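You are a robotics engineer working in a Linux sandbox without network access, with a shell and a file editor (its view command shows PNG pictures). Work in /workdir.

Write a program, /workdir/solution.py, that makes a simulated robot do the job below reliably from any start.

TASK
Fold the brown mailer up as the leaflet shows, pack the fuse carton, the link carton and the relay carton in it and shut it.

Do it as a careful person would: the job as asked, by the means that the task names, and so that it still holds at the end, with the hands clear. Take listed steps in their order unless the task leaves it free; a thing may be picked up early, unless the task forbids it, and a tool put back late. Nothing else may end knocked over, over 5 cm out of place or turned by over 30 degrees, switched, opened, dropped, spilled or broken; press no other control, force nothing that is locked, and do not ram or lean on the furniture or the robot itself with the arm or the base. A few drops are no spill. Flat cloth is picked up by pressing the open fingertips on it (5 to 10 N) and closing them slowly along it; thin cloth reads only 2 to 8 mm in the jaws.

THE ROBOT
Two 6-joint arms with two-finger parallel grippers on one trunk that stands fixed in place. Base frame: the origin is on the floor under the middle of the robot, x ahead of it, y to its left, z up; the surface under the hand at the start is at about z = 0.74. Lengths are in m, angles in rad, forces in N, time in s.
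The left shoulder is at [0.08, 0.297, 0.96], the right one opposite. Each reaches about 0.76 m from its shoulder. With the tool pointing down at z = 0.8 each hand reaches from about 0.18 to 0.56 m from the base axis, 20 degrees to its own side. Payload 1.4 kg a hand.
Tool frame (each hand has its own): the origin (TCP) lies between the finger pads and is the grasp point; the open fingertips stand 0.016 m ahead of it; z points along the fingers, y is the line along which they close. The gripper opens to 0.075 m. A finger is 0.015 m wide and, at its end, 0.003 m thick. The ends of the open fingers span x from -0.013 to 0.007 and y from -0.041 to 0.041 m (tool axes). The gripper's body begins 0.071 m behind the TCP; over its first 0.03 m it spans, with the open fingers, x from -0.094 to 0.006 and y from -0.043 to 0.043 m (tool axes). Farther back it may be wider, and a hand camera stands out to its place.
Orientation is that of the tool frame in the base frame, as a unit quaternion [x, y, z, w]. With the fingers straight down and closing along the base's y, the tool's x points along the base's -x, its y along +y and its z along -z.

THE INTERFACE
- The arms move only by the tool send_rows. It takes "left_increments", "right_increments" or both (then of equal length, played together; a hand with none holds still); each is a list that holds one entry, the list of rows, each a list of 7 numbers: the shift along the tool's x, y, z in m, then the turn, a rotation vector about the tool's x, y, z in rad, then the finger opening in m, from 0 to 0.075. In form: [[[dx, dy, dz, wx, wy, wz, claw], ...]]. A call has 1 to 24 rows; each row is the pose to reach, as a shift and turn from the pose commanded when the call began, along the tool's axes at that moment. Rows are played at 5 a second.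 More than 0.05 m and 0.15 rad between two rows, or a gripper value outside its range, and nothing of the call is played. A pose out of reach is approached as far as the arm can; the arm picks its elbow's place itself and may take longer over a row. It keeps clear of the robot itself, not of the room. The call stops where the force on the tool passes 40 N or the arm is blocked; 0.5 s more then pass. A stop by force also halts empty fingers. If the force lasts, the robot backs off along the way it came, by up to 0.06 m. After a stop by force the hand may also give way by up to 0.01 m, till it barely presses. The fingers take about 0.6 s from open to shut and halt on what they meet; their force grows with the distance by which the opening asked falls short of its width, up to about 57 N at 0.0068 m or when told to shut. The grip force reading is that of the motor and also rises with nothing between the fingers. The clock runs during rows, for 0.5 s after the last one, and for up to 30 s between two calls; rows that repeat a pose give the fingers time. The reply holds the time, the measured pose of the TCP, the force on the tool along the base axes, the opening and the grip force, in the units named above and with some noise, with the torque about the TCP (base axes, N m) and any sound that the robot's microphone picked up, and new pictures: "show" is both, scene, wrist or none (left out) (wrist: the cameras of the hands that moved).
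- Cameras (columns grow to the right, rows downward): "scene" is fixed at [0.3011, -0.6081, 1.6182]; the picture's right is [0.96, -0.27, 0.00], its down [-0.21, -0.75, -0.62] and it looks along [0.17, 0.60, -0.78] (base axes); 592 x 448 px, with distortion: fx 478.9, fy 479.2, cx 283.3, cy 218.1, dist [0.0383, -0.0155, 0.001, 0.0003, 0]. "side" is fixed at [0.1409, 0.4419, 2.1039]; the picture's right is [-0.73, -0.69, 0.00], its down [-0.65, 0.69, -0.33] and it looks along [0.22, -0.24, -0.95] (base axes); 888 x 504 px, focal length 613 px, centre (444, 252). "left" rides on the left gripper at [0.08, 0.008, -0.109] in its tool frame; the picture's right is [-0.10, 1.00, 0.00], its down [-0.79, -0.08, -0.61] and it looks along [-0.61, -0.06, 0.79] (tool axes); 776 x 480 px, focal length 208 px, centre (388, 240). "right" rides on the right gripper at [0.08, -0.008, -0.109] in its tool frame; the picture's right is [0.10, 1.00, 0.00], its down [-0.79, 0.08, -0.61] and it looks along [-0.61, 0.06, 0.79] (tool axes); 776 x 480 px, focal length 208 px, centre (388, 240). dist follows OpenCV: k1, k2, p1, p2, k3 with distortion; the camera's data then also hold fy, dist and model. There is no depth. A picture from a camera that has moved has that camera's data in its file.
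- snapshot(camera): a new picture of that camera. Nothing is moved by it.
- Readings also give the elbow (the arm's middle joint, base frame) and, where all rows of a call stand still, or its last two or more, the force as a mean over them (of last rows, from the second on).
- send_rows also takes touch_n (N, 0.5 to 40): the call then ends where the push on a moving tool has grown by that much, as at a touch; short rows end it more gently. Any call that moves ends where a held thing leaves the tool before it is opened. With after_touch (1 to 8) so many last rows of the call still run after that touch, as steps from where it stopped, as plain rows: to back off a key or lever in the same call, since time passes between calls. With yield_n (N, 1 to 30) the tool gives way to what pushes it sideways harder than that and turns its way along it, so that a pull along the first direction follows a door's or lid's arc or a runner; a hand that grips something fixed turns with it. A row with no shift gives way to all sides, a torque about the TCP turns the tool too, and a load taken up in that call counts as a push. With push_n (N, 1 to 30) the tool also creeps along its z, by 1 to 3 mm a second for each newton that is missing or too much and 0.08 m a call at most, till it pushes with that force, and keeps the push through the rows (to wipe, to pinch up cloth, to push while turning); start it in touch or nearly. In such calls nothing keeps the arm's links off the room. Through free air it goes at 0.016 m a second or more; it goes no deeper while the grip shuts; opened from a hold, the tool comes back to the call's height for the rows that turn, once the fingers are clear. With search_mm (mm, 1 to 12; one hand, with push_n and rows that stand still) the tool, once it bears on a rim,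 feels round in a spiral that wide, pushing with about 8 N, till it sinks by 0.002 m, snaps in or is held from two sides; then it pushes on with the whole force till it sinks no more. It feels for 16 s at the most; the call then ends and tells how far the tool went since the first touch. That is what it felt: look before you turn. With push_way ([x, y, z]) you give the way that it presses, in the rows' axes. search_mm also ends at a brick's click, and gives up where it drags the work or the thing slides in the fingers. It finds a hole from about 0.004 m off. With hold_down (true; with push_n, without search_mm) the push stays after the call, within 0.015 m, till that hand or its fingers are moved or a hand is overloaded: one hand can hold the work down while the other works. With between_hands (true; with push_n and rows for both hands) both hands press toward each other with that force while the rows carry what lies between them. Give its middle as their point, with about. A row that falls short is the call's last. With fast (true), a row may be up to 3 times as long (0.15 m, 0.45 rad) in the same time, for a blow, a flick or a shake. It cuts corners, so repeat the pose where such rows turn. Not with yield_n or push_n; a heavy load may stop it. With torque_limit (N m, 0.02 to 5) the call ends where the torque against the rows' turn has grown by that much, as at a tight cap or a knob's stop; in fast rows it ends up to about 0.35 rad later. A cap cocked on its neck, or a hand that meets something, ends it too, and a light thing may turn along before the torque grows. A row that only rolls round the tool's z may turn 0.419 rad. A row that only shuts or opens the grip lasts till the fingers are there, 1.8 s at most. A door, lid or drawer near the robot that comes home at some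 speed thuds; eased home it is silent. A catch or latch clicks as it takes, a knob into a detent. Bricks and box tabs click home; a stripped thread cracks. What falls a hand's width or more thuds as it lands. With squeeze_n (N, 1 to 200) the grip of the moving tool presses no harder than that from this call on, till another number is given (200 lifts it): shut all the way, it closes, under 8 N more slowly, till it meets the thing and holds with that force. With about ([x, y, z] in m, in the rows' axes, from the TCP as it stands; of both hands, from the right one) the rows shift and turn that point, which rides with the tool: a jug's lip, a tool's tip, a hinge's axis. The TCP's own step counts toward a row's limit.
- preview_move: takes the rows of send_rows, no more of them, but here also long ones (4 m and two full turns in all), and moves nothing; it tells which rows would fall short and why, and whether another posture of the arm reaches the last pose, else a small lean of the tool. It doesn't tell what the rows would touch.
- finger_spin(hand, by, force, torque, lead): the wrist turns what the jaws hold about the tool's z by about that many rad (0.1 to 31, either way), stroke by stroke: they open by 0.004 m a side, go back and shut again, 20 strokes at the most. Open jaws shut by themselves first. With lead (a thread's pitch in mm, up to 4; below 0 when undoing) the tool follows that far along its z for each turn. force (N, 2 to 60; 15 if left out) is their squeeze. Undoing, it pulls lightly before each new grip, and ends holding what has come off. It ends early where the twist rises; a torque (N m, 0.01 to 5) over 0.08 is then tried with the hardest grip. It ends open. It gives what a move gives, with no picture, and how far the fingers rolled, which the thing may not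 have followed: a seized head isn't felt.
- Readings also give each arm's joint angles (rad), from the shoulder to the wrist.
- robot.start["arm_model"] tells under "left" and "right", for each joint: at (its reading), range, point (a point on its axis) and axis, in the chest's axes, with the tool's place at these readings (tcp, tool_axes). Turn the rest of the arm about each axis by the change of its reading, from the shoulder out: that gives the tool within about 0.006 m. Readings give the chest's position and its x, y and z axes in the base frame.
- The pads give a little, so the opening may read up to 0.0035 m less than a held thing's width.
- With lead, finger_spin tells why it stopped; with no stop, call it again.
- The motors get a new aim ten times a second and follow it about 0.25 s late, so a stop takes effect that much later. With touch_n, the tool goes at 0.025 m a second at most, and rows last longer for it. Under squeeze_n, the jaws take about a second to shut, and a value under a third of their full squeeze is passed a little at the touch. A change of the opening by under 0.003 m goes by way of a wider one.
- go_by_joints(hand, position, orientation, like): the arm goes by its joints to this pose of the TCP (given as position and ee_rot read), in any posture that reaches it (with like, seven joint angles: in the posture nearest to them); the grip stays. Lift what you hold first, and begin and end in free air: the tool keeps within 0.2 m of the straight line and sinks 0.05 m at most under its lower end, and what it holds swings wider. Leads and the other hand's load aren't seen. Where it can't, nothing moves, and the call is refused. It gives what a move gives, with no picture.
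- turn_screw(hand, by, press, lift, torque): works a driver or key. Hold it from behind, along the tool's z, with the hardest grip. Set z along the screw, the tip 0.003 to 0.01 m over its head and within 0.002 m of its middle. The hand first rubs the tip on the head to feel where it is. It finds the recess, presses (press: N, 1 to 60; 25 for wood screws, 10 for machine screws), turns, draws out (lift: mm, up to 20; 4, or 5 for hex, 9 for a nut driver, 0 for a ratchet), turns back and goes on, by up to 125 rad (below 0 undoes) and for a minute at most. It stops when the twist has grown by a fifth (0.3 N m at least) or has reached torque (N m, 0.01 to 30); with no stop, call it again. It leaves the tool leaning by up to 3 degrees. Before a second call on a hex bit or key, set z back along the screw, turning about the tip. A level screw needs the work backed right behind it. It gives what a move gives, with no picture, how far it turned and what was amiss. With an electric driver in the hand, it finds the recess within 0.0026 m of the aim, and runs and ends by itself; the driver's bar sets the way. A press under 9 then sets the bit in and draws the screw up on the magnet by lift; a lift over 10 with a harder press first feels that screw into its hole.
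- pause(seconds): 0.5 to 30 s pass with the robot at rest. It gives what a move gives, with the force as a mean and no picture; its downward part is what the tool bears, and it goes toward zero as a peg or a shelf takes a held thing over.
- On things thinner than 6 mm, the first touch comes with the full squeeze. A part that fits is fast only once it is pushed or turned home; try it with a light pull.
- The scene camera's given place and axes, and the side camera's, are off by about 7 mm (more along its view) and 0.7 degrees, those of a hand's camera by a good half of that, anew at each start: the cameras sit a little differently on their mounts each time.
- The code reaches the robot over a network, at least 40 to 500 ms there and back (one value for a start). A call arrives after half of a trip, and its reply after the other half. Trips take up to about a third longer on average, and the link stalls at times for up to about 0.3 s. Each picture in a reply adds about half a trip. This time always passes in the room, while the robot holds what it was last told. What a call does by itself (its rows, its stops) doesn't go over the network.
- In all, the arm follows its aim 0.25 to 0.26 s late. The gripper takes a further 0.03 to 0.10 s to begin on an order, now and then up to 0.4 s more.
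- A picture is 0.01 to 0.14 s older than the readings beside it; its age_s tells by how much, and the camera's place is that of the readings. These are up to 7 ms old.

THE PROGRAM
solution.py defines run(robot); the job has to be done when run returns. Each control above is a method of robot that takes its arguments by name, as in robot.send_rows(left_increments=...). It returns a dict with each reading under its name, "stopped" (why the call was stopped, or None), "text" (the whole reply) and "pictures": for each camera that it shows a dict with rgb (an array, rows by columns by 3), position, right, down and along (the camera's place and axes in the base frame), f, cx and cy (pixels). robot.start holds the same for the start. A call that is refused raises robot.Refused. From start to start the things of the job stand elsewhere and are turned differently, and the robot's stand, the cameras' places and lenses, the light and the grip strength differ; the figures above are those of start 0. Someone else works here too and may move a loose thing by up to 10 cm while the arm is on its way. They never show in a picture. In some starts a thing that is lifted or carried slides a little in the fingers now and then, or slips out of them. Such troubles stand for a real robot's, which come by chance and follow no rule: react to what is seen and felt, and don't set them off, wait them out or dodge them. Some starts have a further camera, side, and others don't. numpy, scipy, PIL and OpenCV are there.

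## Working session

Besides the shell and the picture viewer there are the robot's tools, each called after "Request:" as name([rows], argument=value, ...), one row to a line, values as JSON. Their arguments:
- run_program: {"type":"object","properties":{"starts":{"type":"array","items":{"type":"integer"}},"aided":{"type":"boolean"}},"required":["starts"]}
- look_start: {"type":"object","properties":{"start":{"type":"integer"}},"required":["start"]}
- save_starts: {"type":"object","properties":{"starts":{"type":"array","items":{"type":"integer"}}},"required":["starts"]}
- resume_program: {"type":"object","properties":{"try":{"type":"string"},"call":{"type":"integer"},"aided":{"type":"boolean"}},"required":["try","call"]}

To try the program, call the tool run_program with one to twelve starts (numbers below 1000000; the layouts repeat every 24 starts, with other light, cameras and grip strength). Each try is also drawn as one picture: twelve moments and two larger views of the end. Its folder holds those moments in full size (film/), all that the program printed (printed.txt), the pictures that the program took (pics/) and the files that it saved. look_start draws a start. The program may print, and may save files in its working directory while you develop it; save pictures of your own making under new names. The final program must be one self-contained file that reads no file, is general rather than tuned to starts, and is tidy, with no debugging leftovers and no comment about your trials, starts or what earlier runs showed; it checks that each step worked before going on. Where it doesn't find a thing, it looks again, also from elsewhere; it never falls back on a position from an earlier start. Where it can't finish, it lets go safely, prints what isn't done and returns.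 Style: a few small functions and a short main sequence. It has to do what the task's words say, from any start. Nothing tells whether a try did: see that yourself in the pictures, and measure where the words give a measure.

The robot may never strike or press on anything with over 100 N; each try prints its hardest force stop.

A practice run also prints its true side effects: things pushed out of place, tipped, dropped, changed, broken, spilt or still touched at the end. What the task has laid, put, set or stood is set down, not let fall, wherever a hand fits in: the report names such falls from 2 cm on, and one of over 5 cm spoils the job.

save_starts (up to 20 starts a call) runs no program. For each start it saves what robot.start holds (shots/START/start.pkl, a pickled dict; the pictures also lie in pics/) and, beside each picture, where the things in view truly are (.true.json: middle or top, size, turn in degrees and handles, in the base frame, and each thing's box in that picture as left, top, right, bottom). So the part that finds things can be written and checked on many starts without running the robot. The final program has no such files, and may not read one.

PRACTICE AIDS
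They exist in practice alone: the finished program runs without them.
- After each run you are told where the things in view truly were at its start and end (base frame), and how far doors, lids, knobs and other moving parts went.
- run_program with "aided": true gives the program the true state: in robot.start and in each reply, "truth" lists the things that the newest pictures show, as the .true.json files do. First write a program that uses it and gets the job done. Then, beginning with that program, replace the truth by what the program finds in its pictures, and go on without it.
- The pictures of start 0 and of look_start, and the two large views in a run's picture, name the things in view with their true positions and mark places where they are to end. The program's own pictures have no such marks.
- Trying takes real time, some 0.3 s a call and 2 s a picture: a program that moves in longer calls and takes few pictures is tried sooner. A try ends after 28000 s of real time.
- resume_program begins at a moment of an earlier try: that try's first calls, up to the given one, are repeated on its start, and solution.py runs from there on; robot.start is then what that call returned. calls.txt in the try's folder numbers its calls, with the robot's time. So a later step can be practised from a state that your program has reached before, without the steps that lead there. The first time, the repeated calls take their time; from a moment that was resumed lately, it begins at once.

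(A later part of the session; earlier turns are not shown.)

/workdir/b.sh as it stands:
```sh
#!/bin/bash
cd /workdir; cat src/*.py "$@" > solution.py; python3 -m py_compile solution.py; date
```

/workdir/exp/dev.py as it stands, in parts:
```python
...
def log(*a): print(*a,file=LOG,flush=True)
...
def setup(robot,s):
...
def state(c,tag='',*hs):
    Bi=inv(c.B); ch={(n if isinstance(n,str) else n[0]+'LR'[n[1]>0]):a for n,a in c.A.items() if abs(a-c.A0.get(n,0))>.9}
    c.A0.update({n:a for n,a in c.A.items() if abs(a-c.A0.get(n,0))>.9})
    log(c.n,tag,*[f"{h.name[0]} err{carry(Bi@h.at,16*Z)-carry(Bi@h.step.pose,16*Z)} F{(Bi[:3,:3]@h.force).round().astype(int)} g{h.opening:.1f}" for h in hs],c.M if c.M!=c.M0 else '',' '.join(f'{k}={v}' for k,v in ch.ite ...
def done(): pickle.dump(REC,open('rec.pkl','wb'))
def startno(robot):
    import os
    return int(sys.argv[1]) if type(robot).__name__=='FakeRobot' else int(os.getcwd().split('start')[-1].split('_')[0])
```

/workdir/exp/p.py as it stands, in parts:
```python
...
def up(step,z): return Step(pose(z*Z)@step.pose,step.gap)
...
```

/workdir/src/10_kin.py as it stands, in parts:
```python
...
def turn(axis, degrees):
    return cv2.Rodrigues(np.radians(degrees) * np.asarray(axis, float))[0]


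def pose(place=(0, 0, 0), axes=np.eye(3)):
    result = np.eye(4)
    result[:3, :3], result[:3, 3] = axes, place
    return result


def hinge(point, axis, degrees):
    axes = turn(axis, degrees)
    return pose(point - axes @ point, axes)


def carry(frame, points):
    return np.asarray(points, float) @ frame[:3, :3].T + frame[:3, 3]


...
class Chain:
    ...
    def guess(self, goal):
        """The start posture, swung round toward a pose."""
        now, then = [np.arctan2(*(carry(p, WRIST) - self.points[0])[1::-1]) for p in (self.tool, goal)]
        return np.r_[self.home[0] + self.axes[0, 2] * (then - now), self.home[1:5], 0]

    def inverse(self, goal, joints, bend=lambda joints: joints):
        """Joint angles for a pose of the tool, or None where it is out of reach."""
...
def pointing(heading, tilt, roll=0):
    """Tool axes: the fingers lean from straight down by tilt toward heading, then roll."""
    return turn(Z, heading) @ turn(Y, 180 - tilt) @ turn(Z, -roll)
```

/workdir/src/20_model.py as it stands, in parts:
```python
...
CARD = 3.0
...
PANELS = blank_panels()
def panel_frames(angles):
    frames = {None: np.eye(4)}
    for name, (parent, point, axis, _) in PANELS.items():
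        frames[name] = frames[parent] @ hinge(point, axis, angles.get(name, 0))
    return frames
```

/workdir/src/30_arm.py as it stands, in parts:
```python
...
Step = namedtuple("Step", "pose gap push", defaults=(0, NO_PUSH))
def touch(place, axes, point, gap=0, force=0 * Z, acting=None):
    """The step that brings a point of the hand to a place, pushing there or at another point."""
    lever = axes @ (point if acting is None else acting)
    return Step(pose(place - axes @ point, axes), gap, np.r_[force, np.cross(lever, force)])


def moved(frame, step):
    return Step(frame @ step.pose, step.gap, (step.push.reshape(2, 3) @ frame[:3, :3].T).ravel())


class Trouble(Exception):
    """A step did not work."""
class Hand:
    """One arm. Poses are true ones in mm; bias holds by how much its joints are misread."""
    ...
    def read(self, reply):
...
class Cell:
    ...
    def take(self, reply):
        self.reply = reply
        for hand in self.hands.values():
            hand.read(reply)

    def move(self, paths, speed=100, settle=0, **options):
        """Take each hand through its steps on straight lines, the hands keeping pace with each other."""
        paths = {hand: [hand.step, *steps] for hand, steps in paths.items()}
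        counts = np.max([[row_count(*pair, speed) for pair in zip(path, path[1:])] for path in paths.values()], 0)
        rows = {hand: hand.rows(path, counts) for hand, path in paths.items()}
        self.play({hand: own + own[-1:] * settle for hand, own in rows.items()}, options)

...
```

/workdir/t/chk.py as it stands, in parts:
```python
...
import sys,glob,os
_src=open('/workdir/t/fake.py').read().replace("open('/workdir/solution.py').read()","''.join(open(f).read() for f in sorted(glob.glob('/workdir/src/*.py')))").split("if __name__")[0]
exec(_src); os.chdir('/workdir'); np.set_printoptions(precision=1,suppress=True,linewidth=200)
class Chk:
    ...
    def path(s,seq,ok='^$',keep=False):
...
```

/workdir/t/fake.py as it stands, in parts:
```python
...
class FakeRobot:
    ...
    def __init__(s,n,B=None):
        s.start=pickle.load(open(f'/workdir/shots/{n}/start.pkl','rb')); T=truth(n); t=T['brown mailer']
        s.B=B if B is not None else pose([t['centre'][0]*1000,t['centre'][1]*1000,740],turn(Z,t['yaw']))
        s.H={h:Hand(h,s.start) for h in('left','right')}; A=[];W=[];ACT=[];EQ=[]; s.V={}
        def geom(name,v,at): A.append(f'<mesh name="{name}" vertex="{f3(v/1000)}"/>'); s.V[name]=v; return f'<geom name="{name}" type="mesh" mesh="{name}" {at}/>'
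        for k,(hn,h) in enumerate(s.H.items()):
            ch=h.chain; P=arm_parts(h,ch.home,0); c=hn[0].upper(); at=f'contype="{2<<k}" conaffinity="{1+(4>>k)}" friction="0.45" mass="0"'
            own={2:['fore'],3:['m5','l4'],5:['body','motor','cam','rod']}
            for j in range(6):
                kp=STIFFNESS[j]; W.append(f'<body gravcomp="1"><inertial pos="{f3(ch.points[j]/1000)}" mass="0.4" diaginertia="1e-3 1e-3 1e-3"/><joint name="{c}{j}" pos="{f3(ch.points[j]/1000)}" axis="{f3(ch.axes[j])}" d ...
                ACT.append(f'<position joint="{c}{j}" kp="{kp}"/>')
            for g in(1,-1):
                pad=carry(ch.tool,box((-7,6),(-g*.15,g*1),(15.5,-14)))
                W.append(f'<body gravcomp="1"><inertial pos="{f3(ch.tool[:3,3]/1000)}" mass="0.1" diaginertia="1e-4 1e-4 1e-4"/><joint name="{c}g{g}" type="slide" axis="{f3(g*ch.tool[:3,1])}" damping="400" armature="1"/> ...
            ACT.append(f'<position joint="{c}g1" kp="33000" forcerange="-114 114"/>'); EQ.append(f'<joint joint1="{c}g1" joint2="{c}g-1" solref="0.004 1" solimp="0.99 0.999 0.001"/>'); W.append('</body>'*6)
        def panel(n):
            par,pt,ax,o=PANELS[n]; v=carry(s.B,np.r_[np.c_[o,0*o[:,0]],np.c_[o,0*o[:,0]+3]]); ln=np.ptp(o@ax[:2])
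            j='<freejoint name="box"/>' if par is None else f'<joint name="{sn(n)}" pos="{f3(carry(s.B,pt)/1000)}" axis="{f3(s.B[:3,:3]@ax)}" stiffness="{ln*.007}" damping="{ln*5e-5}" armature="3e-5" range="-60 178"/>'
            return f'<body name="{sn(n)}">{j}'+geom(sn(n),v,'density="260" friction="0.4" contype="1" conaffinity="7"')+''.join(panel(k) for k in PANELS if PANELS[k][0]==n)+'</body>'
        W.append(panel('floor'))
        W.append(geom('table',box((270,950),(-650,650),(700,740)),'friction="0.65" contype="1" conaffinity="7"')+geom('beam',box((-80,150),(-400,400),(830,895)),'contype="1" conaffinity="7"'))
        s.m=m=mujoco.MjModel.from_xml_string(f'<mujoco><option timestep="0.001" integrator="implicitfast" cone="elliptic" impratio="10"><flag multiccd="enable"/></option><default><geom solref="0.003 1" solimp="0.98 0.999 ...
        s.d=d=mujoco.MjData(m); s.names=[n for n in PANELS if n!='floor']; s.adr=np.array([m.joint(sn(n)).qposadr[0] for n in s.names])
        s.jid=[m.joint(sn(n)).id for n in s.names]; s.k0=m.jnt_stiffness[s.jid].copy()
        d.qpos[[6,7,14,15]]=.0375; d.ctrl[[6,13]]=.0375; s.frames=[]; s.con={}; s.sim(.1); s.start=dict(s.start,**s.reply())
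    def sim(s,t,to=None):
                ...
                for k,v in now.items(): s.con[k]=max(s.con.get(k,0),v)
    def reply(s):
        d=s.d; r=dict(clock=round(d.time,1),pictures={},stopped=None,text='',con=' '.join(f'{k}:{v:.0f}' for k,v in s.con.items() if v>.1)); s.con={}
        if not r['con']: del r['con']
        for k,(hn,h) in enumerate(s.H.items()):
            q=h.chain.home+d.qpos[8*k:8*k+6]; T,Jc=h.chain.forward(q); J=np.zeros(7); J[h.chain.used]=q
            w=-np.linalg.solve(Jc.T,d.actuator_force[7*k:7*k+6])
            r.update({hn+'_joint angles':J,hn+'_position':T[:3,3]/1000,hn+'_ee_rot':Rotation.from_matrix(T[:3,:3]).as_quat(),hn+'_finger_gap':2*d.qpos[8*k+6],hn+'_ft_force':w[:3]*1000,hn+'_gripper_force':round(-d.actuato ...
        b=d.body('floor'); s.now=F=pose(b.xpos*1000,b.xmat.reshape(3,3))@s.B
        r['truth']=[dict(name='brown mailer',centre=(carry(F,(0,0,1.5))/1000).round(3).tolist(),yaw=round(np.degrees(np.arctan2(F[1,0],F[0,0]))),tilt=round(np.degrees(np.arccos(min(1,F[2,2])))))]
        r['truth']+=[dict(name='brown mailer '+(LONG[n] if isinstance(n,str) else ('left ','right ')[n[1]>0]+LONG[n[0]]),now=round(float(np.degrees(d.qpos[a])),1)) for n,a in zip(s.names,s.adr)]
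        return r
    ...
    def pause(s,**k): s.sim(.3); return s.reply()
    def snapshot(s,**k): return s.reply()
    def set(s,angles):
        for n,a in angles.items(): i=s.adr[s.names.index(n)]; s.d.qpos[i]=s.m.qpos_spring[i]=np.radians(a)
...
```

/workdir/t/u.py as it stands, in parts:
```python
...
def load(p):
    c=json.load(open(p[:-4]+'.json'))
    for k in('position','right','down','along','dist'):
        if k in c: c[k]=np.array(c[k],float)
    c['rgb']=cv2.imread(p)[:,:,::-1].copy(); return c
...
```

```bash
cd /workdir && python3 - <<'E'
s=open('t/fake.py').read()
s=s.replace("s.d=d=mujoco.MjData(m);","import copy; s.m2=copy.copy(m); s.m2.geom_margin[m.geom_contype>1]=.012; s.m2.opt.enableflags=0; s.d2=mujoco.MjData(s.m2); s.near={}; s.gn=[m.geom(i).name for i in range(m.ngeom)]\n        s.d=d=mujoco.MjData(m);")
s=s.replace("    def reply(s):\n","""        s.d2.qpos[:]=d.qpos; mujoco.mj_kinematics(s.m2,s.d2); mujoco.mj_collision(s.m2,s.d2)
        for (a,b),x in zip(s.d2.contact.geom,s.d2.contact.dist):
            if m.geom_contype[a]<m.geom_contype[b]: a,b=b,a
            if m.geom_contype[a]>1 and s.gn[a][1]!='p': key=s.gn[a].rstrip('+-1')+'/'+s.gn[b]; s.near[key]=min(s.near.get(key,99),x*1000)
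    def report(s):
        F={}
        for k,v in s.allcon.items():
            k='/'.join(x[0]+'f' if x[1:2]=='p' and x[0] in 'LR' else x.rstrip('+-1') for x in k.split('/')); F[k]=max(F.get(k,0),v)
        t=' '.join(f'{k}:{F[k]:.0f}N' if k in F else f'{k}:{v:.0f}' for k,v in sorted(s.near.items(),key=lambda x:x[1]) if v<9); s.near={}; s.allcon={}; return t
    allcon={}
    def reply(s):
        for k,v in s.con.items(): s.allcon[k]=max(s.allcon.get(k,0),v)
""")
s=s.replace("        if not r['con']: del r['con']\n","        del r['con']\n")
open('t/fake.py','w').write(s)
E
cat > src/50_fold.py <<'E'


class Worker:
    """A hand at the mailer. Its steps are in the mailer's frame, mirrored so that x points to the hand's own side."""

    def __init__(self, cell, hand, mailer):
        self.cell, self.hand, self.mailer = cell, hand, mailer
        self.mirror, self.flip = np.diag([hand.side, 1, 1, 1]), np.diag([1, hand.side, 1, 1])

    def placed(self, step):
        step = moved(self.mailer.pose @ self.mirror, step)
        return Step(step.pose @ self.flip, step.gap, step.push * np.repeat([1, self.hand.side], 3))

    def local(self, tool):
        return inv(self.mailer.pose @ self.mirror) @ tool @ self.flip

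    def own(self, name):
        return name if isinstance(name, str) else (name[0], self.hand.side)

    def angle(self, name):
        return self.mailer.angles.get(self.own(name), 0)

    def frames(self, angles):
        return panel_frames({name: self.angle(name) for name in PANELS} | angles)

    def move(self, *steps, **options):
        self.cell.move({self.hand: [self.placed(step) for step in steps]}, **options)

    def swing(self, step):
        self.cell.swing({self.hand: self.placed(step)})

    def shift(self, *shifts, **options):
        """Stop pressing, then go to places given from where the hand is."""
        here = Step(self.local(self.hand.step.pose), self.hand.gap)
        self.move(here, *[shifted(here, shift) for shift in shifts], **options)


def shifted(step, shift):
    return Step(pose(shift) @ step.pose, step.gap)


def rest(worker):
    worker.swing(Step(pose([330, -70, 190], pointing(110, 0)), worker.hand.gap))


def hold(worker, place, axes, force=12):
    """Press the card to the table with the shut fingers."""
    steps = [touch(np.r_[place, CARD], axes, (6, 0, 16), 0, -push * Z) for push in (0, force)]
    worker.swing(shifted(steps[0], 70 * Z))
    worker.move(shifted(steps[0], 6 * Z))
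    worker.move(*steps, speed=15)


def span(worker, name, along, width, axes, angle, press=18, squeeze=14, margin=5):
    """Grip a flat panel between its crease and its edge and tip it up. Gives the steps that let it go, if it held."""
    _, point, axis, _ = PANELS[name]
    out = np.cross(Z, axis)
    crease = point + along * np.abs(axis) + CARD / 2 * Z
    now = np.radians(worker.angle(name))
    width = width * np.cos(now) + CARD / 2 * np.sin(now)
    gap, outward = width + 7, np.sign(axes[:, 1] @ out)

    def at_edge(clear, force=0 * Z):
        return touch(crease + (width + clear) * out - CARD * Z, turn(axis, -6) @ axes, (6, outward * gap / 2, 16), gap, force)

    def at_crease(tip, inside, spread, order, force=press, share=1):
        return touch(crease - inside * out, turn(axis, tip) @ axes, (6, -outward * spread / 2, 16), order,
                     -force * Z, (6, -outward * spread * (share - 0.5), 16))

    worker.swing(shifted(at_edge(margin), (50 + width * np.sin(now)) * Z))
    worker.move(shifted(at_edge(margin), 6 * Z))
    worker.move(at_edge(margin, -2 * Z), at_edge(-2, -2 * Z - 2 * out), speed=20, settle=1)
    inside = (crease - carry(worker.local(worker.hand.at), (6, -outward * gap / 2, 16))) @ out
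    worker.move(at_crease(-2.6, inside, gap, gap, 4, 0.5), at_crease(-2.6, inside, gap, gap, share=0.85), settle=1)
    worker.move(at_crease(-2.6, inside, gap - 2, 0, share=0.85), settle=1, squeeze_n=squeeze)
    worker.move(*[at_crease(tip, inside, gap - 2, 0) for tip in (-1, 1, 3, 5)],
                *[at_crease(tip, inside - 3.5, width, 0) for tip in (angle / 2 + 3, angle)], speed=40)
    held = worker.hand.opening > width - 9
    note(f"span {name} {angle} inside {inside:.0f} g {worker.hand.opening - width:.1f}")
    wide = min(75, width + 12)
    back = [at_crease(angle - 12, inside - 3.5, width, order, force)
            for order, force in [(0, press), (wide, press / 2), (wide, 0), (wide, 0)]]
    return back if held else []


def let_go(worker, steps):
    if steps:
        worker.move(*steps, speed=40)
    worker.shift(15 * Z, 50 * Z, speed=60, squeeze_n=200)


def on_panel(worker, name, angles, point, axes, tip=(0, 0, 16), gap=0, force=0):
    """The step that has a fingertip at a point of a panel, pushing it the way it folds."""
    frame = worker.frames(angles)[name]
    return touch(carry(frame, point), axes, np.array(tip), gap, force * frame[:3, 2])


def arc(start, end):
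    return np.linspace(start, end, int(abs(end - start) / 8) + 2)


def scoop(worker, name, along, width, axes, lean=55, gap=30):
    """Get the outer finger under the raised edge of a panel and tip it up. Gives how far from the crease it lies."""
    _, point, axis, _ = PANELS[name]
    out, crease = np.cross(Z, axis), point + along * np.abs(axis)
    edge = crease + turn(axis, worker.angle(name)) @ (width * out - CARD / 2 * Z)
    depth, slope = min(40, (edge[2] - 6) / np.sin(np.radians(lean))), turn(axis, lean)
    places = [edge + 8 * out + 25 * Z, edge + 8 * out, edge + 8 * out - depth * slope @ out, edge - depth * slope @ out,
              crease + slope @ ((width - depth) * out - 4 * Z)]
    steps = [touch(place, turn(axis, lean - 90) @ axes, (0, np.sign(axes[:, 1] @ out) * gap / 2, 16), gap) for place in places]
    worker.swing(steps[0])
    worker.move(*steps[1:], speed=40)
    return width - depth


def raise_back(lifter, helper):
    axes = pointing(165, 62, -90)
    under = lambda angle, x=85: on_panel(lifter, "lid", {"back": angle}, (x, 185, -np.interp(angle, [15, 90], [30, 8])), axes)
    ready = touch(np.array([165, 190, 9]), axes, 16 * Z)
    lifter.swing(shifted(ready, 60 * Z))
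    lifter.move(ready)
    steps = span(helper, "back", 112, 60, pointing(180, 22), 28, margin=4)
    if not steps:
        raise Trouble("the back wall did not lift")
    lifter.move(shifted(ready, -65 * X), speed=150)
    note("under")
    let_go(helper, steps)
    note("let go")
    hold(helper, (30, -35), pointing(120, 42, 60))
    note("hold")
    lifter.move(*[under(angle) for angle in arc(30, 100)], speed=80)
    note("100")
    helper.shift(40 * Z, [120, -20, 60])
    hold(helper, (162, -10), pointing(175, 32))
    note("hold")
    lifter.move(*[under(angle) for angle in arc(100, 152)], speed=80)
    note("152")
    lifter.cell.pause(20)
    lifter.move(*[under(angle) for angle in arc(152, 78)], under(78, 200), speed=80)
    note("rel")


def raise_front(worker):
    axes = pointing(180, 35)
    reach = scoop(worker, "front", 45, 62.7, axes)
    note(f"scoop {reach:.0f}")
    lead = lambda angle, reach: on_panel(worker, "front", {"front": angle}, (45, -59 - reach, -1), turn(X, 30) @ axes, (0, 15, 16), 30, angle / 50)
    worker.move(*[lead(angle, np.interp(angle, [55, 80], [reach, 42])) for angle in arc(55, 152)], speed=50)
    note("152")
    worker.cell.pause(20)
    worker.move(*[lead(angle, 42) for angle in arc(152, 72)], speed=50)
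    worker.shift([20, -20, 60])
    note("rel")


def fold_ear(worker, name, y, axes):
    lead = lambda angle, off=7: on_panel(worker, (name, 1), {(name, 1): angle}, (136, y, -off), axes)
    worker.swing(shifted(lead(0, 22), [70, 0, 40]))
    worker.move(shifted(lead(0, 22), 40 * X), lead(0, 22))
    note("at ear")
    worker.move(*[lead(angle) for angle in arc(0, 152)], speed=50)
    note("152")
    worker.cell.pause(20)
    worker.move(*[lead(angle) for angle in arc(152, 70)], speed=50)
    worker.shift([70, -10, 40])
    note("rel")
E
python3 - <<'E'
s=open('/workdir/src/30_arm.py').read()
s=s.replace("    def move(self, paths,","""    def pause(self, seconds):
        self.take(self.robot.pause(seconds=seconds))

    def move(self, paths,""")
open('/workdir/src/30_arm.py','w').write(s)
E
cat > exp/q.py <<'E'

class Mailer: pass
def note(tag=''):
    state(C,tag,C.last)
    if C.fake: log('      ',C.robot.report())
def look(*cams):
    for cam in cams: C.take(C.robot.snapshot(camera=cam))
    x,y,yaw,_=C.M; C.B=M.pose=pose([x,y,740],turn(Z,yaw)); M.angles=dict(C.A)
def sync(**A):
    if C.fake: C.robot.set({(k if k[-1] not in'LR' else (k[:-1].replace('_',' '),1 if k[-1]=='R' else -1)):v for k,v in A.items()})
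    look('scene','left','right'); note('sync')
def run(robot):
    global C,M
    C=c=setup(robot,startno(robot)); M=Mailer(); M.pose=c.B; M.angles={}; c.last=c.right
    play=c.play
    def p(rows,options): c.last=list(rows)[0]; play(rows,options)
    c.play=p
    try: go(Worker(c,c.left,M),Worker(c,c.right,M))
    except Trouble as e: log('TROUBLE',e)
    finally: done()
E
cat > exp/e.py <<'E'
def go(L,R):
    rest(L)
    for a in(30,42):
        let_go(R,span(R,'front',45,62.7,pointing(180,28),a)); look('right'); note('rel')
    rest(R)
    raise_back(R,L); rest(R); look('scene')
    raise_front(R); rest(R); look('scene')
    fold_ear(R,'back ear',84,pointing(134,38,-120)); look('right')
    fold_ear(R,'front ear',-84,pointing(190,35,0)); rest(R); look('scene'); note()
E
./b.sh exp/dev.py exp/q.py exp/e.py && time python3 t/fake.py 18; cat /tmp/fake/log.txt
```

```text
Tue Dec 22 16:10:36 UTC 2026
dry run ok
7 span front 30 inside 1 g -3.5 r err[1.5 0.8 1. ] F[ 1 -1 21] g59.2 (408, -43, -93, 0) front=32.2
       Rf/front:22N Rf/floor:25N Rf/table:15N
10 rel r err[-0.1  0.1 -0.1] F[0 0 0] g74.7  front=8.4
       Rf/front:22N Rf/floor:0 Rf/table:3
16 span front 42 inside 1 g -3.6 r err[1.5 1.7 1.1] F[ 1  0 22] g58.7 (407, -43, -93, 0) front=53.3
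       Rf/front:21N Rf/floor:21N Rf/table:17N
19 rel r err[-0.1  0.1 -0.2] F[0 0 0] g74.2  front=23.7
       Rf/front:20N Rf/floor:11N Rf/table:3
28 span back 28 inside 6 g -2.9 l err[-0.8  1.8  1.1] F[ 0  2 18] g57.1 (406, -43, -93, 0) back=30.2 back earL=1.8
       Lf/back_earL:18N Lf/outerL:24N Lf/table:14N Lf/wingL:2 Lf/back:2 Lf/floor:3 Rf/table:7
29 under r err[-0.2 -0.4  0. ] F[0 1 0] g-4.0  
       Lf/back_earL:19N Lf/outerL:22N RF/wingR:0 Lf/table:3 Lf/floor:3 Lf/back:3 Lf/wingL:5 Rf/table:7
31 let go l err[-0.   0.2 -0. ] F[0 0 0] g72.0 (401, -35, -92, 3) back=12.5 wingR=2.1 back earL=-0.1 outerL=1.0
       Lf/back_earL:19N Lf/outerL:23N RF/wingR:2N Rf/wingR:1N Lf/wingL:1N Lf/table:3 Lf/floor:3 Lf/back:3 Rf/table:6 Lf/lid:8
34 hold l err[-0.3  0.8  1.4] F[-1 -1 14] g-3.6 (402, -34, -91, 0) back=18.5
       Rf/wingR:3N Lf/floor:16N RF/wingR:0 Lf/table:3 Rf/table:5 Rbody/table:9
35 100 r err[ 2.2  3.3 -1.1] F[2 2 0] g-4.0 (408, -27, -86, 0) back=105.0 lid=4.2 wingR=5.3
       Rf/wingR:11N Lf/floor:23N Lf/table:3 RF/wingR:3
39 hold l err[-0.5  1.9  0.6] F[-2  0 13] g-4.1 (388, -18, -97, 0) back=42.2 lid=89.0 wingR=0.1 wingL=9.2
       Lbody/wingL:31N Rf/wingR:3N Lf/outerL:6N Lf/floor:11N LF/wingL:2N Lbody/tuck:0N RF/wingR:3 Lf/table:3 LF/tuck:6 LF/lid:7 Lf/wingL:7
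40 152 r err[0.2 0.  0.1] F[1 0 1] g-4.0 (386, -18, -98, 0) back=40.8 lid=90.6 wingR=13.4 wingL=5.6
       Lbody/wingL:5N LF/wingL:9N Lf/outerL:23N Rf/wingR:6N Lf/table:3 LF/lid:8
43 rel r err[-0.   0.1 -0.1] F[-1 -1  0] g-4.0  back=58.9 lid=54.9 outerL=0.0 wingL=-0.1
       Rf/wingR:3N Lf/outerL:8N Lbody/wingL:5N LF/wingL:0 Lf/table:3
47 scoop 39 r err[-0.1 -0.   0.1] F[-1 -1 -1] g30.0  
       Lf/outerL:8N Rf/front:4N Rmotor/beam:62N Lbody/wingL:0N Rbody/beam:3 Lf/table:3 Rf/table:9
48 152 r err[ 4.  -0.1 -2.4] F[ 0 -1  1] g30.0  
       Lf/outerL:7N Lbody/wingL:0N Lf/table:3
51 rel r err[-0.1  0.1 -0. ] F[ 0  1 -1] g30.0  
       Lf/outerL:7N Lbody/wingL:0N Lf/table:3
55 at ear r err[15.   8.1 -4.9] F[10  1  2] g-4.0 (387, -17, -98, 0) back=55.1 back earR=-6.5
       Rf/back_earR:13N Lf/outerL:10N Lbody/wingL:0N Lf/table:3 Rf/table:3
56 152 r err[ 3.3  1.8 -1.1] F[3 0 1] g-4.0  back=56.8 lid=52.3 back earR=140.0 wingR=9.4
       Rf/back_earR:9N Lf/outerL:8N Rbody/wingR:0N Lbody/wingL:0N Lf/table:3 Rf/table:6
59 rel r err[-0.1  0.2 -0.1] F[-1  0 -1] g-4.0  back=58.9 lid=54.8 back earR=81.2 wingR=13.3
       Lf/outerL:7N Rbody/wingR:0N Rf/back_earR:2N Lbody/wingL:0N Lf/table:3
63 at ear r err[48.4  1.8 12.6] F[ 50  -7 174] g-3.8  
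       Rf/table:147N Lf/outerL:7N Lbody/wingL:0N Lf/table:3 Rcam/beam:8
64 152 r err[ 2.1 -1.  -0.5] F[2 0 2] g-4.0 (388, -14, -98, 0) front=15.7 front earR=134.9
       Rf/front_earR:10N Rf/table:138N Lf/outerL:9N Lbody/wingL:0N Lf/table:3
67 rel r err[-0.   0.1 -0.2] F[-1  0 -1] g-4.0  front=18.2 front earR=78.2
       Lf/outerL:8N Rf/front_earR:2N Lbody/wingL:0N Lf/table:3
69  r err[-0.4  0.2 -0.2] F[-1  0  0] g-4.0  
       Lf/outerL:8N Lbody/wingL:0N Lf/table:3
real	0m19.905s
user	0m19.860s
sys	0m0.100s
```

```bash
cd /workdir
cat > src/50_fold.py <<'E'


class Worker:
    """A hand at the mailer. Its steps are given from the mailer's middle: x to the hand's own side, y away."""

    def __init__(self, cell, hand, mailer):
        self.cell, self.hand, self.mailer = cell, hand, mailer
        self.flip = np.diag([1, hand.side, 1, 1])

    @property
    def frame(self):
        square = turn(Z, -90 - 90 * round(heading_of(self.mailer.pose) / 90))
        return self.mailer.pose @ pose(axes=square) @ np.diag([self.hand.side, 1, 1, 1])

    def placed(self, step):
        step = moved(self.frame, step)
        return Step(step.pose @ self.flip, step.gap, step.push * np.repeat([1, self.hand.side], 3))

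    def local(self, tool):
        return inv(self.frame) @ tool @ self.flip

    def move(self, *steps, **options):
        self.cell.move({self.hand: [self.placed(step) for step in steps]}, **options)

    def swing(self, step):
        self.cell.swing({self.hand: self.placed(step)})

    def shift(self, *shifts, gap=None, **options):
        """Stop pressing, then go to places given from where the hand is."""
        here = Step(self.local(self.hand.step.pose), self.hand.gap if gap is None else gap)
        self.move(here, here, *[shifted(here, shift) for shift in shifts], **options)


def heading_of(frame):
    return np.degrees(np.arctan2(frame[1, 0], frame[0, 0]))


def shifted(step, shift):
    return Step(pose(shift) @ step.pose, step.gap)


def toward(angle):
    return turn(-Y, angle) @ X


def leaning(angle, tilt=20):
    """Tool axes for fingers that lie flat on a panel which has risen by this angle."""
    return turn(-Y, angle - 90) @ pointing(90, tilt)


def arc(start, end):
    return np.linspace(start, end, int(abs(end - start) / 7) + 2)


def rest(worker):
    worker.cell.swing({worker.hand: Step(pose([300, -worker.hand.side * 370, 960], pointing(0, 0)), worker.hand.gap)})


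def press(worker, place, axes, gap, force):
    steps = [touch(place, axes, (6, 0, 16), gap, -push * Z) for push in (0, force)]
    worker.swing(shifted(steps[0], 90 * Z))
    worker.move(shifted(steps[0], 6 * Z))
    worker.move(*steps, speed=15)


def slide(worker, goal):
    """Carry the mailer, which the hand presses or holds, along the table."""
    hand, start = worker.hand, worker.hand.step
    change, place = goal @ inv(worker.mailer.pose), start.pose[:3, 3]
    way = carry(change, place) - place
    drag = -0.65 * start.push[2] * way / (norm(way) + abs(heading_of(change)) / 2 + 2)
    steps = [moved(pose(share * way) @ hinge(place, Z, share * heading_of(change)), start) for share in np.linspace(0, 1, 12)]
    worker.cell.move({hand: [step._replace(push=step.push + np.r_[drag, 0, 0, 0]) for step in steps] + steps[-1:]}, speed=60)
    worker.mailer.pose = goal


def span(worker, x, width, now, angle, force=18, squeeze=14):
    """Grip a panel between its crease and its edge and tip it up, so that the edge stays off the table."""
    crease = np.array([x, 0, CARD])
    width = (width * toward(now) + CARD / 2 * toward(now - 90))[0]
    gap, wide = width + 7, min(75, width + 12)

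    def at_edge(clear, push=0 * Z):
        return touch(np.array([x + width + clear, 0, 0]), leaning(84), (6, -gap / 2, 16), gap, push)

    def at_crease(tip, inside, spread, order, push=force, share=1):
        return touch(crease - inside * X, leaning(90 + tip), (6, spread / 2, 16), order,
                     -push * Z, (6, spread * (share - 0.5), 16))

    worker.swing(shifted(at_edge(5), (50 + now) * Z))
    worker.move(shifted(at_edge(5), 6 * Z))
    worker.move(at_edge(5, -2 * Z), at_edge(-2, -2 * Z - 2 * X), speed=20, settle=1)
    inside = x - carry(worker.local(worker.hand.at), (6, gap / 2, 16))[0]
    worker.move(at_crease(-2.6, inside, gap, gap, 4, 0.5), at_crease(-2.6, inside, gap, gap, share=0.85), settle=1)
    worker.move(at_crease(-2.6, inside, gap - 2, 0, share=0.85), settle=1, squeeze_n=squeeze)
    worker.move(*[at_crease(tip, inside, gap - 2, 0) for tip in (-1, 1, 3, 5)],
                *[at_crease(tip, inside - 3.5, width, 0) for tip in arc(10, angle)], speed=40)
    note(f"span {angle} inside {inside:.0f} g {worker.hand.opening - width:.1f}")
    if worker.hand.opening > width - 9:
        worker.move(*[at_crease(angle - 12, inside - 3.5, width, order, push)
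                      for order, push in [(0, force), (wide, force / 2), (wide, 0)]], speed=40)
    worker.shift(15 * Z, speed=40, squeeze_n=200)
    worker.move(shifted(at_edge(5), 70 * Z))


def on_card(crease, angle, reach, gap=0, lean=None, clear=1.5, force=0):
    """The fingers on a panel that stands at an angle from its crease; if they are open, the outer one touches it."""
    place = crease + reach * toward(angle) + (clear if gap else 0) * toward(angle - 90)
    return touch(place, leaning(angle if lean is None else lean), (0, -gap / 2, 16), gap, force * toward(angle + 90))


def scoop(worker, x, width, now):
    """Get the outer finger under the raised edge of a panel and pinch it. Gives how far from the crease."""
    crease = np.array([x, 0, CARD / 2])
    edge = crease + width * toward(now) + CARD / 2 * toward(now - 90)
    depth = min(24, (edge[2] - 6) / toward(55)[2])
    under = edge - depth * toward(55)
    steps = [touch(place, leaning(55), (0, -15, 16), 30) for place in (edge + [8, 0, 25], edge + 8 * X, under + 8 * X, under)]
    worker.swing(steps[0])
    worker.move(*steps[1:], on_card(crease, 55, width - depth, 30, clear=4), speed=40)
    worker.move(on_card(crease, 55, width - depth), settle=3, speed=20)
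    note(f"scoop {depth:.0f}")
    return width - depth


def overbend(worker, crease, reach, spiral):
    """Card springs back: lead the pinched wall far past upright with one fingertip, and leave it standing."""
    def lead(angle, slid, force):
        return on_card(crease, angle, reach - slid, 45, 92, force=force / reach)
    worker.move(lead(100, 0, 0), *[lead(angle, spiral * (angle - 100) / 50, angle) for angle in arc(100, 150)], speed=reach)
    note("150")
    worker.cell.pause(20)
    worker.move(*[lead(angle, spiral, 0) for angle in arc(150, 90 - 600 / reach)], speed=reach)
    worker.shift(55 * Z)
    note("left")


def raise_front(worker):
    crease = np.array([59, 0, CARD / 2])
    reach = take_edge(worker, "front", 59, 62.7)
    worker.move(*[on_card(crease, angle, reach) for angle in arc(55, 105)])
    overbend(worker, crease, reach, 8)


def raise_back(worker, helper):
    crease = np.array([59, 0, CARD / 2])
    reach = take_edge(worker, "tuck", 236.2, 57.1)
    lift = lambda angle: on_card(crease + 177.2 * toward(angle), max(angle, 35), reach)
    press(helper, np.array([15, 0, CARD]), leaning(85), 0, 12)
    note("held")
    worker.move(*[lift(angle) for angle in arc(3, 78)])
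    note("78")
    helper.shift(90 * Z)
    rest(helper)
    worker.move(*[lift(angle) for angle in arc(78, 103)])
    note("103")
    overbend(worker, crease, 177.2 + reach, 25)


def hold_front(worker, x=60, tilt=25):
    """Pinch the front wall and press it to the table."""
    grip = lambda gap, force=0: touch(np.array([x, -59, 42]), pointing(180, tilt), 16 * Z, gap, -force * Z)
    worker.swing(shifted(grip(40), 60 * Z))
    worker.move(grip(40), speed=60)
    worker.move(grip(0), settle=3)
    worker.move(grip(0, 6))
    note("hold front")


def fold_ear(worker, way, axes):
    def lead(angle, clear=7):
        return touch([100, 59 * way, 26] + turn(Z, -way * angle) @ [36, way * clear, 0], axes, 16 * Z)
    worker.swing(shifted(lead(0, 22), [70, 0, 60]))
    worker.move(shifted(lead(0, 22), 40 * X), lead(0, 22))
    note("at ear")
    worker.move(*[lead(angle) for angle in arc(0, 152)], speed=50)
    note("152")
    worker.cell.pause(20)
    worker.move(*[lead(angle) for angle in arc(152, 70)], speed=50)
    worker.shift([70, -10, 40])
    note("rel")


def roll_side(worker):
    crease = np.array([103.4, 0, CARD / 2])
    return crease
E
cat > exp/e.py <<'E'
def take_edge(w,name,x,width):
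    for i in range(3):
        span(w,x,width,M.angles.get(name,0),55-M.angles.get(name,0)); look(w.hand.name); note('rel')
        if M.angles[name]>17: break
    return scoop(w,x,width,M.angles[name])
def go(L,R):
    rest(L)
    press(R,np.array([0,45,3]),pointing(160,10),70,8); slide(R,pose([430,20,740],turn(Z,180))); R.shift(60*Z); look('right'); note('dragged'); rest(R)
    raise_front(L); rest(L); look('scene'); note()
    raise_back(R,L); rest(R); look('scene'); note()
E
./b.sh exp/dev.py exp/q.py exp/e.py && time python3 t/fake.py 18; cat /tmp/fake/log.txt
```

```text
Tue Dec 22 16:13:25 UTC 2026
dry run ok
7 dragged r err[-0.1  0.2 -0.1] F[0 0 0] g70.0 (414, -32, -94, 0) 
       Rf/floor:22N Rf/back:4N Rf/table:3
TROUBLE the left hand cannot reach [419.  36. 778.] [ 0.4  0.7 -0.6]
real	0m5.950s
user	0m5.929s
sys	0m0.092s
```

```bash
cd /workdir && sed -i 's/pointing(160,10),70,8)/pointing(160,10),74,16)/' exp/e.py && ./b.sh exp/dev.py exp/q.py exp/e.py && time python3 t/fake.py 18; cat /tmp/fake/log.txt
```

```text
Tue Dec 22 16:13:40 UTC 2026
dry run ok
7 dragged r err[-0.1  0.2 -0.1] F[0 0 0] g74.0 (414, -33, -94, 0) 
       Rf/floor:40N Rf/back:8N Rf/table:3
TROUBLE the left hand cannot reach [419.  35. 778.] [ 0.4  0.7 -0.6]
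real	0m6.200s
user	0m6.252s
sys	0m0.088s
```

```bash
cd /workdir && cat > exp/e2.py <<'E'
def go(L,R):
    rest(L)
    press(R,np.array([0,45,3]),pointing(160,10),74,16); note('pressed')
    r=C.robot; sim=r.sim; k=[0]
    def s2(t,to=None):
        sim(t,to); k[0]+=1
        if k[0]%4==0:
            f=np.zeros(6); D={}
            for i,con in enumerate(r.d.contact):
                mujoco.mj_contactForce(r.m,r.d,i,f); key=(r.gn[con.geom[0]],r.gn[con.geom[1]],round(con.friction[0],2)); D[key]=D.get(key,0)+np.array([f[0],norm(f[1:3])])
            print({k:v for k,v in D.items() if v[0]>.5})
    r.sim=s2
    slide(R,pose([430,20,740],turn(Z,180))); note('slid')
E
./b.sh exp/dev.py exp/q.py exp/e2.py && time python3 t/fake.py 18 | sed 's/np.float64//g;s/array//g'; cat /tmp/fake/log.txt
```

```text
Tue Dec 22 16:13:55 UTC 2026
{('table', 'floor', (0.65)): ([9.7, 3.8]), ('table', 'back', (0.65)): ([4.1, 1.4]), ('table', 'outerR', (0.65)): ([1.1, 0.7]), ('table', 'outerL', (0.65)): ([3.3, 1.9]), ('Rf+1', 'floor', (0.9)): ([18.1,  8.2])}
{('table', 'floor', (0.65)): ([10.1,  4.6]), ('table', 'front', (0.65)): ([2.5, 1.6]), ('table', 'back', (0.65)): ([4.6, 1.9]), ('table', 'outerR', (0.65)): ([0.7, 0.5]), ('table', 'outerL', (0.65)): ([3.3, 2.2]), ('Rf+1', 'floor', (0.9)): ([20.9, 10.9])}
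{('table', 'floor', (0.65)): ([11.4,  5.6]), ('table', 'front', (0.65)): ([2.8, 1.8]), ('table', 'back', (0.65)): ([5.2, 2.5]), ('table', 'outerR', (0.65)): ([0.8, 0.5]), ('table', 'outerL', (0.65)): ([3.8, 2.5]), ('Rf+1', 'floor', (0.9)): ([23.8, 13.1])}
{('table', 'floor', (0.65)): ([12.8,  6.2]), ('table', 'front', (0.65)): ([3. , 1.9]), ('table', 'back', (0.65)): ([5.8, 3. ]), ('table', 'back_earL', (0.65)): ([0.6, 0.4]), ('table', 'outerR', (0.65)): ([0.8, 0.5]), ('table', 'outerL', (0.65)): ([4.2, 2.7]), ('Rf+1', 'floor', (0.9)): ([26.7, 14.6])}
{('table', 'floor', (0.65)): ([14. ,  6.5]), ('table', 'front', (0.65)): ([3.3, 2. ]), ('table', 'back', (0.65)): ([6.3, 3.3]), ('table', 'back_earL', (0.65)): ([0.7, 0.4]), ('table', 'outerR', (0.65)): ([0.9, 0.6]), ('table', 'outerL', (0.65)): ([4.6, 3. ]), ('Rf+1', 'floor', (0.9)): ([29.2, 15.7])}
{('table', 'floor', (0.65)): ([14.5,  7.6]), ('table', 'front', (0.65)): ([3.1, 1.6]), ('table', 'back', (0.65)): ([6.2, 3.7]), ('table', 'back_earL', (0.65)): ([1. , 0.7]), ('table', 'outerR', (0.65)): ([1.1, 0.7]), ('table', 'outerL', (0.65)): ([4.5, 2.6]), ('Rf+1', 'floor', (0.9)): ([30.3, 14.3])}
dry run ok
4 pressed r err[ 0.1 -0.1  0.2] F[ 0  0 16] g74.0 (409, -43, -93, 0) 
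       Rf/back:8N Rf/floor:9N Rf/table:3
5 slid r err[ 40.9 -20.8   6.2] F[14 -4 30] g72.8  
       Rf/floor:31N Rf/back:8N Rf/table:3
real	0m3.344s
user	0m3.488s
sys	0m0.044s
```

```bash
cd /workdir && python3 - <<'E'
s=open('src/50_fold.py').read()
a=s.index("def slide("); b=s.index("def span(")
s=s[:a]+'''def slide(worker, goal):
    """Carry the mailer, which the hand presses or holds, along the table."""
    hand, start = worker.hand, worker.hand.step
    change, place = goal @ inv(worker.mailer.pose), start.pose[:3, 3]
    way, tips = carry(change, place) - place, [(0, side * hand.gap / 2, 16) for side in (1, -1)]
    steps = [moved(pose(share * way) @ hinge(place, Z, share * heading_of(change)), start) for share in np.linspace(0, 1, 12)]
    rubbing = []
    for step, following in zip(steps, steps[1:]):
        ways = carry(following.pose, tips) - carry(step.pose, tips)
        forces = FRICTION * (1 - start.push[2]) / 2 * ways / (norm(ways, axis=1)[:, None] + 0.01)
        wrench = np.c_[forces, np.cross(tips @ step.pose[:3, :3].T, forces)].sum(0)
        rubbing.append(step._replace(push=step.push + wrench))
    worker.cell.move({hand: rubbing + steps[-1:]}, speed=60)
    worker.mailer.pose = goal


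'''+s[b:]
s=s.replace("touch(place, axes, (6, 0, 16), gap, -push * Z)","touch(place, axes, (-6 * np.sign(axes[2, 0]), 0, 16), gap, -push * Z)")
s=s.replace("\n\nclass Worker","\n\nFRICTION = 0.65\n\n\nclass Worker",1)
open('src/50_fold.py','w').write(s)
E
sed -i 's/pointing(160,10),74,16)/pointing(160,-12),74,12)/' exp/e.py && ./b.sh exp/dev.py exp/q.py exp/e.py && time python3 t/fake.py 18; cat /tmp/fake/log.txt
```

```text
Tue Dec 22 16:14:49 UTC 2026
dry run ok
TROUBLE the right hand cannot reach [453. -48. 850.] [-0.1 -0.2 -1. ]
real	0m0.690s
user	0m0.758s
sys	0m0.076s
```

```bash
cd /workdir && cat > /tmp/a.py <<'E'
exec(open('/workdir/t/chk.py').read())
h=Hand('right',pickle.load(open('shots/18/start.pkl','rb')))
print(np.degrees(h.chain.limits).T, h.chain.points)
def ok(p,R):
    T=pose(p-R@(16*Z),R)
    return h.chain.inverse(T,h.chain.guess(T)) is not None
for z in(0,60,120,200,260):
    o=[]
    for r in(200,250,300,350,400,450,500,550,600):
        t=[t for t in range(-60,100,3) if ok(np.array([60+r,-300,740+z]),pointing(0,t))]
        o.append(f'{r}:{min(t)}..{max(t)}' if t else f'{r}:-')
    print(z,' '.join(o))
E
python3 /tmp/a.py
```

```text
[[-147.4  -87.4    2.6  -87.4    2.6 -117.4]
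 [ 172.4  117.4  174.4   87.4  177.4  117.4]] [[  59.9 -300.1  919.2]
 [  77.  -289.7  960.1]
 [ 139.7 -251.8 1213.7]
 [ 354.7 -121.8 1192.3]
 [ 388.4 -101.5 1118.2]
 [ 354.4 -121.9 1083. ]]
0 200:-57..30 250:-48..42 300:-39..54 350:-27..60 400:-18..63 450:-9..69 500:3..75 550:15..81 600:27..87
60 200:-54..36 250:-42..45 300:-33..57 350:-24..66 400:-15..72 450:-6..75 500:6..81 550:15..84 600:27..90
120 200:-45..51 250:-33..54 300:-27..63 350:-18..75 400:-9..78 450:0..81 500:9..84 550:21..90 600:30..96
200 200:-24..66 250:-18..75 300:-12..75 350:-6..84 400:0..90 450:6..90 500:15..93 550:27..99 600:36..99
260 200:-3..72 250:-3..87 300:0..87 350:3..96 400:9..99 450:15..99 500:24..99 550:33..99 600:42..99
```

```bash
cd /workdir && cat > /tmp/a.py <<'E'
exec(open('/workdir/t/chk.py').read())
h=Hand('right',pickle.load(open('shots/18/start.pkl','rb'))); h.chain.limits=h.chain.limits+np.radians([4,-4])
def ok(T): return h.chain.inverse(T,h.chain.guess(T)) is not None
for tilt in(28,35):
  for x0 in(360,400,440):
    o=[]
    for dy in(0,60,120,180,240,300):
        B=pose([x0,-300+dy,740],turn(Z,-90))
        t=[a for a in range(20,170,3) if ok(B@touch(40*toward(a),leaning(a,tilt),16*Z).pose)]
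        s=[a for a in range(20,170,3) if ok(B@touch(0*X,leaning(a,tilt),np.array([6,31,16])).pose)]
        u=[a for a in range(20,170,3) if ok(B@touch(215*Z,leaning(a,tilt),16*Z).pose)]
        o.append(f'{dy}:{min(t)}..{max(t)} s{max(s)-90} u{max(u)}')
    print(tilt,x0,' | '.join(o))
E
python3 /tmp/a.py
```

```text
28 360 0:20..167 s77 u167 | 60:20..164 s77 u158 | 120:20..155 s74 u143 | 180:20..146 s65 u131 | 240:23..137 s53 u119 | 300:26..125 s44 u107
28 400 0:20..167 s77 u167 | 60:20..164 s77 u161 | 120:20..155 s74 u146 | 180:20..146 s62 u131 | 240:20..134 s53 u119 | 300:20..122 s41 u107
28 440 0:20..167 s77 u167 | 60:20..167 s77 u164 | 120:20..155 s74 u146 | 180:20..143 s62 u131 | 240:20..131 s50 u116 | 300:20..119 s38 u104
35 360 0:20..167 s77 u167 | 60:20..167 s77 u164 | 120:20..161 s77 u152 | 180:26..152 s68 u137 | 240:32..140 s59 u125 | 300:32..131 s50 u116
35 400 0:20..167 s77 u167 | 60:20..167 s77 u167 | 120:20..161 s77 u155 | 180:23..152 s68 u143 | 240:26..140 s59 u128 | 300:26..128 s47 u116
35 440 0:20..167 s77 u167 | 60:20..167 s77 u167 | 120:20..164 s77 u161 | 180:20..152 s71 u143 | 240:20..140 s59 u128 | 300:20..125 s47 u113
```

```bash
cd /workdir && python3 - <<'E'
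s=open('src/50_fold.py').read()
s=s.replace("def leaning(angle, tilt=20)","def leaning(angle, tilt=30)")
s=s.replace("on_card(crease, angle, reach - slid, 45, 92, force","on_card(crease, angle, reach - slid, 60, 160 - 0.6 * max(angle, 100), force")
open('src/50_fold.py','w').write(s)
E
sed -i 's/pointing(160,-12),74,12)/pointing(170,10),74,12)/; s/430,20,740/410,45,740/' exp/e.py && ./b.sh exp/dev.py exp/q.py exp/e.py && time python3 t/fake.py 18; cat /tmp/fake/log.txt
```

```text
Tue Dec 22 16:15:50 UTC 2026
dry run ok
7 dragged r err[-0.1  0.3 -0. ] F[0 0 0] g74.0 (407, -28, -94, 0) 
       Rf/floor:25N Rf/back:24N Rf/table:3
14 span 55.0 inside 2 g -66.4 l err[  4.   -7.6 -23.9] F[-6 -1  5] g-3.7 (404, -27, -94, 0) 
       Lf/outerL:25N Lf/floor:20N Lf/table:3
17 rel l err[-0.2 -0.2 -0.2] F[1 1 0] g69.7  
       Lf/floor:3N Lf/table:3
23 span 55.0 inside 2 g -66.4 l err[  4.   -7.8 -23.9] F[-6  0  4] g-3.7 (401, -26, -94, 0) 
       Lf/outerL:26N Lf/floor:20N Lf/table:3
26 rel l err[-0.2 -0.2 -0.2] F[1 1 0] g69.7 (401, -26, -93, 0) 
       Lf/floor:4N Lf/table:3
32 span 55.0 inside 2 g -66.4 l err[  4.1  -7.9 -23.8] F[-6 -1  4] g-3.7 (398, -25, -93, 0) 
       Lf/outerL:26N Lf/floor:21N Lf/table:3
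35 rel l err[-0.2 -0.2 -0.2] F[1 1 0] g69.7  
       Lf/floor:3N Lf/table:3
38 scoop -7 l err[-0.  -0.1 -0.1] F[0 0 0] g-4.0 (400, -28, -93, 0) 
       Lf/outerL:29N Lf/table:3
40 150 l err[ 1.3 -2.7 -1.5] F[1 0 0] g60.0  
       
43 left l err[ 0.1  0.1 -0.1] F[0 0 0] g60.0  
       
45  l err[-0.1  0.1 -0.1] F[0 1 0] g60.0  
       
51 span 55.0 inside 2 g -61.1 r err[ -8.  -12.8 -24.1] F[ 3 -2  4] g-4.0 (398, -36, -93, 0) 
       Rf/innerR:18N Rf/table:17N
54 rel r err[ 0.   0.2 -0. ] F[-1  1  0] g64.1 (399, -35, -93, 0) 
       Rf/innerR:2N Rf/table:2
60 span 55.1 inside 2 g -61.0 r err[ -7.9 -12.6 -23.9] F[ 3 -2  4] g-3.9 (397, -43, -92, 0) 
       Rf/innerR:19N Rf/table:17N
63 rel r err[ 0.   0.2 -0.1] F[-1  0 -1] g64.1 (398, -42, -92, 0) 
       Rf/innerR:2N Rf/table:2
69 span 55.0 inside 2 g -61.1 r err[ -8.2 -12.5 -24.1] F[ 3 -2  4] g-4.0 (397, -50, -91, 0) 
       Rf/innerR:19N Rf/table:17N
72 rel r err[ 0.   0.1 -0.1] F[-1  0 -1] g64.1 (397, -49, -91, 0) 
       Rf/innerR:3N Rf/table:1
75 scoop -7 r err[-0. -0. -0.] F[0 0 0] g-4.0  
       Rf/table:13N
78 held l err[-0.  -0.   0.6] F[ 0  0 13] g-3.9  
       Lf/floor:13N Lf/table:3
80 78 r err[-0.   0.1  0.2] F[ 1 -1  0] g-4.0  
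       Lf/floor:13N Lf/table:3
83 103 r err[-0.2  0.1  0. ] F[ 1 -1 -1] g-4.0  
       Lf/floor:12N Lf/table:3
84 150 r err[-0.2 -0.8 -0.6] F[-1  0  0] g60.0  
       
87 left r err[-0.1  0.1  0.1] F[ 1 -1 -1] g60.0  
       
89  r err[ 0.1 -0.1 -0. ] F[-1  1  0] g60.0  
       
real	0m28.469s
user	0m28.518s
sys	0m0.104s
```

```bash
cd /workdir && python3 - <<'E'
s=open('src/50_fold.py').read()
a=s.index("def slide("); b=s.index("def span(")
s=s[:a]+'''def glide(middle, way, degrees):
    """Stages of a turn about a point which at the same time goes its way."""
    return [pose(share * way) @ hinge(middle, Z, share * degrees) for share in np.linspace(0, 1, 12)]


def drag(workers, goal):
    """Slide and turn the flat blank toward a pose under the fingertips of both hands."""
    cell, mailer = workers[0].cell, workers[0].mailer
    middle, askew = carry(mailer.pose, MIDDLE), (heading_of(mailer.pose) + 45) % 90 - 45
    degrees = np.clip(heading_of(goal @ inv(mailer.pose)), -52 - askew, 52 - askew)
    stages, paths = glide(middle, carry(goal, MIDDLE) - middle, degrees), {}
    for worker in workers:
        axes = pointing(35 * worker.hand.side, 25)
        places = np.array([carry(stage, middle + 140 * worker.frame[:3, 0]) for stage in stages])
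        pushes = [7 * (FRICTION * way / (norm(way) + 0.05) - Z) for way in np.diff(places, axis=0, append=places[-1:])]
        paths[worker.hand] = [touch(place, axes, (6, 0, 16), 0, push) for place, push in zip(places, pushes)]
    cell.swing({hand: shifted(path[0], 70 * Z) for hand, path in paths.items()})
    cell.move({hand: [shifted(path[0], 6 * Z)] for hand, path in paths.items()})
    cell.move({hand: [shifted(path[0], 0 * Z)] for hand, path in paths.items()}, speed=15)
    cell.move({hand: path + [shifted(path[-1], z * Z) for z in (0, 70)] for hand, path in paths.items()}, speed=70)
    mailer.pose = stages[-1] @ mailer.pose


'''+s[b:]
s=s.replace("FRICTION = 0.65\n","FRICTION = 0.65\nMIDDLE = np.array([0, 45, CARD])\n")
s=s.replace("(-6 * np.sign(axes[2, 0]), 0, 16)","(6, 0, 16)")
open('src/50_fold.py','w').write(s)
E
cat > exp/e.py <<'E'
def take_edge(w,name,x,width):
    for i in range(3):
        span(w,x,width,M.angles.get(name,0),52-M.angles.get(name,0)); look(w.hand.name); note('rel')
        if M.angles[name]>17: return scoop(w,x,width,M.angles[name])
    raise Trouble('span')
def go(L,R):
    G=pose([410,45,740],turn(Z,180))
    for i in range(4):
        drag((L,R),G); look('right'); note('dragged')
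        if abs(heading_of(G@inv(M.pose)))<4 and norm((G-M.pose)[:3,3])<12: break
    else: raise Trouble('drag')
    rest(R)
    raise_front(L); rest(L); look('scene'); note()
    raise_back(R,L); rest(R); look('scene'); note()
E
./b.sh exp/dev.py exp/q.py exp/e.py && time python3 t/fake.py 18; cat /tmp/fake/log.txt
```

```text
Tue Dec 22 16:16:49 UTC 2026
dry run ok
6 dragged l err[-0.   0.2 -0. ] F[0 0 0] g-4.0 (403, -21, -111, 0) 
       Lf/back_earL:19N Rf/front_earR:11N Rf/outerR:24N Lf/outerL:18N Rf/front:2N Rf/floor:1 Lf/table:3 Rf/table:3
11 dragged l err[-0.   0.2 -0. ] F[0 0 0] g-4.0 (399, -9, -119, 0) 
       Lf/outerL:13N Rf/outerR:16N Lf/table:3 Rf/table:3 Lf/back_earL:4 Rf/floor:7
16 dragged l err[-0.1  0.2 -0. ] F[0 0 0] g-4.0 (395, 0, -125, 0) 
       Rf/outerR:20N Lf/outerL:9N Rf/table:3 Lf/table:3 Lf/back_earL:5
21 dragged l err[-0.1  0.2 -0. ] F[0 0 0] g-4.0 (393, 10, -130, 0) 
       Rf/outerR:17N Lf/outerL:10N Lf/table:3 Rf/table:3 Lf/back_earL:6
TROUBLE drag
real	0m11.321s
user	0m11.155s
sys	0m0.129s
```

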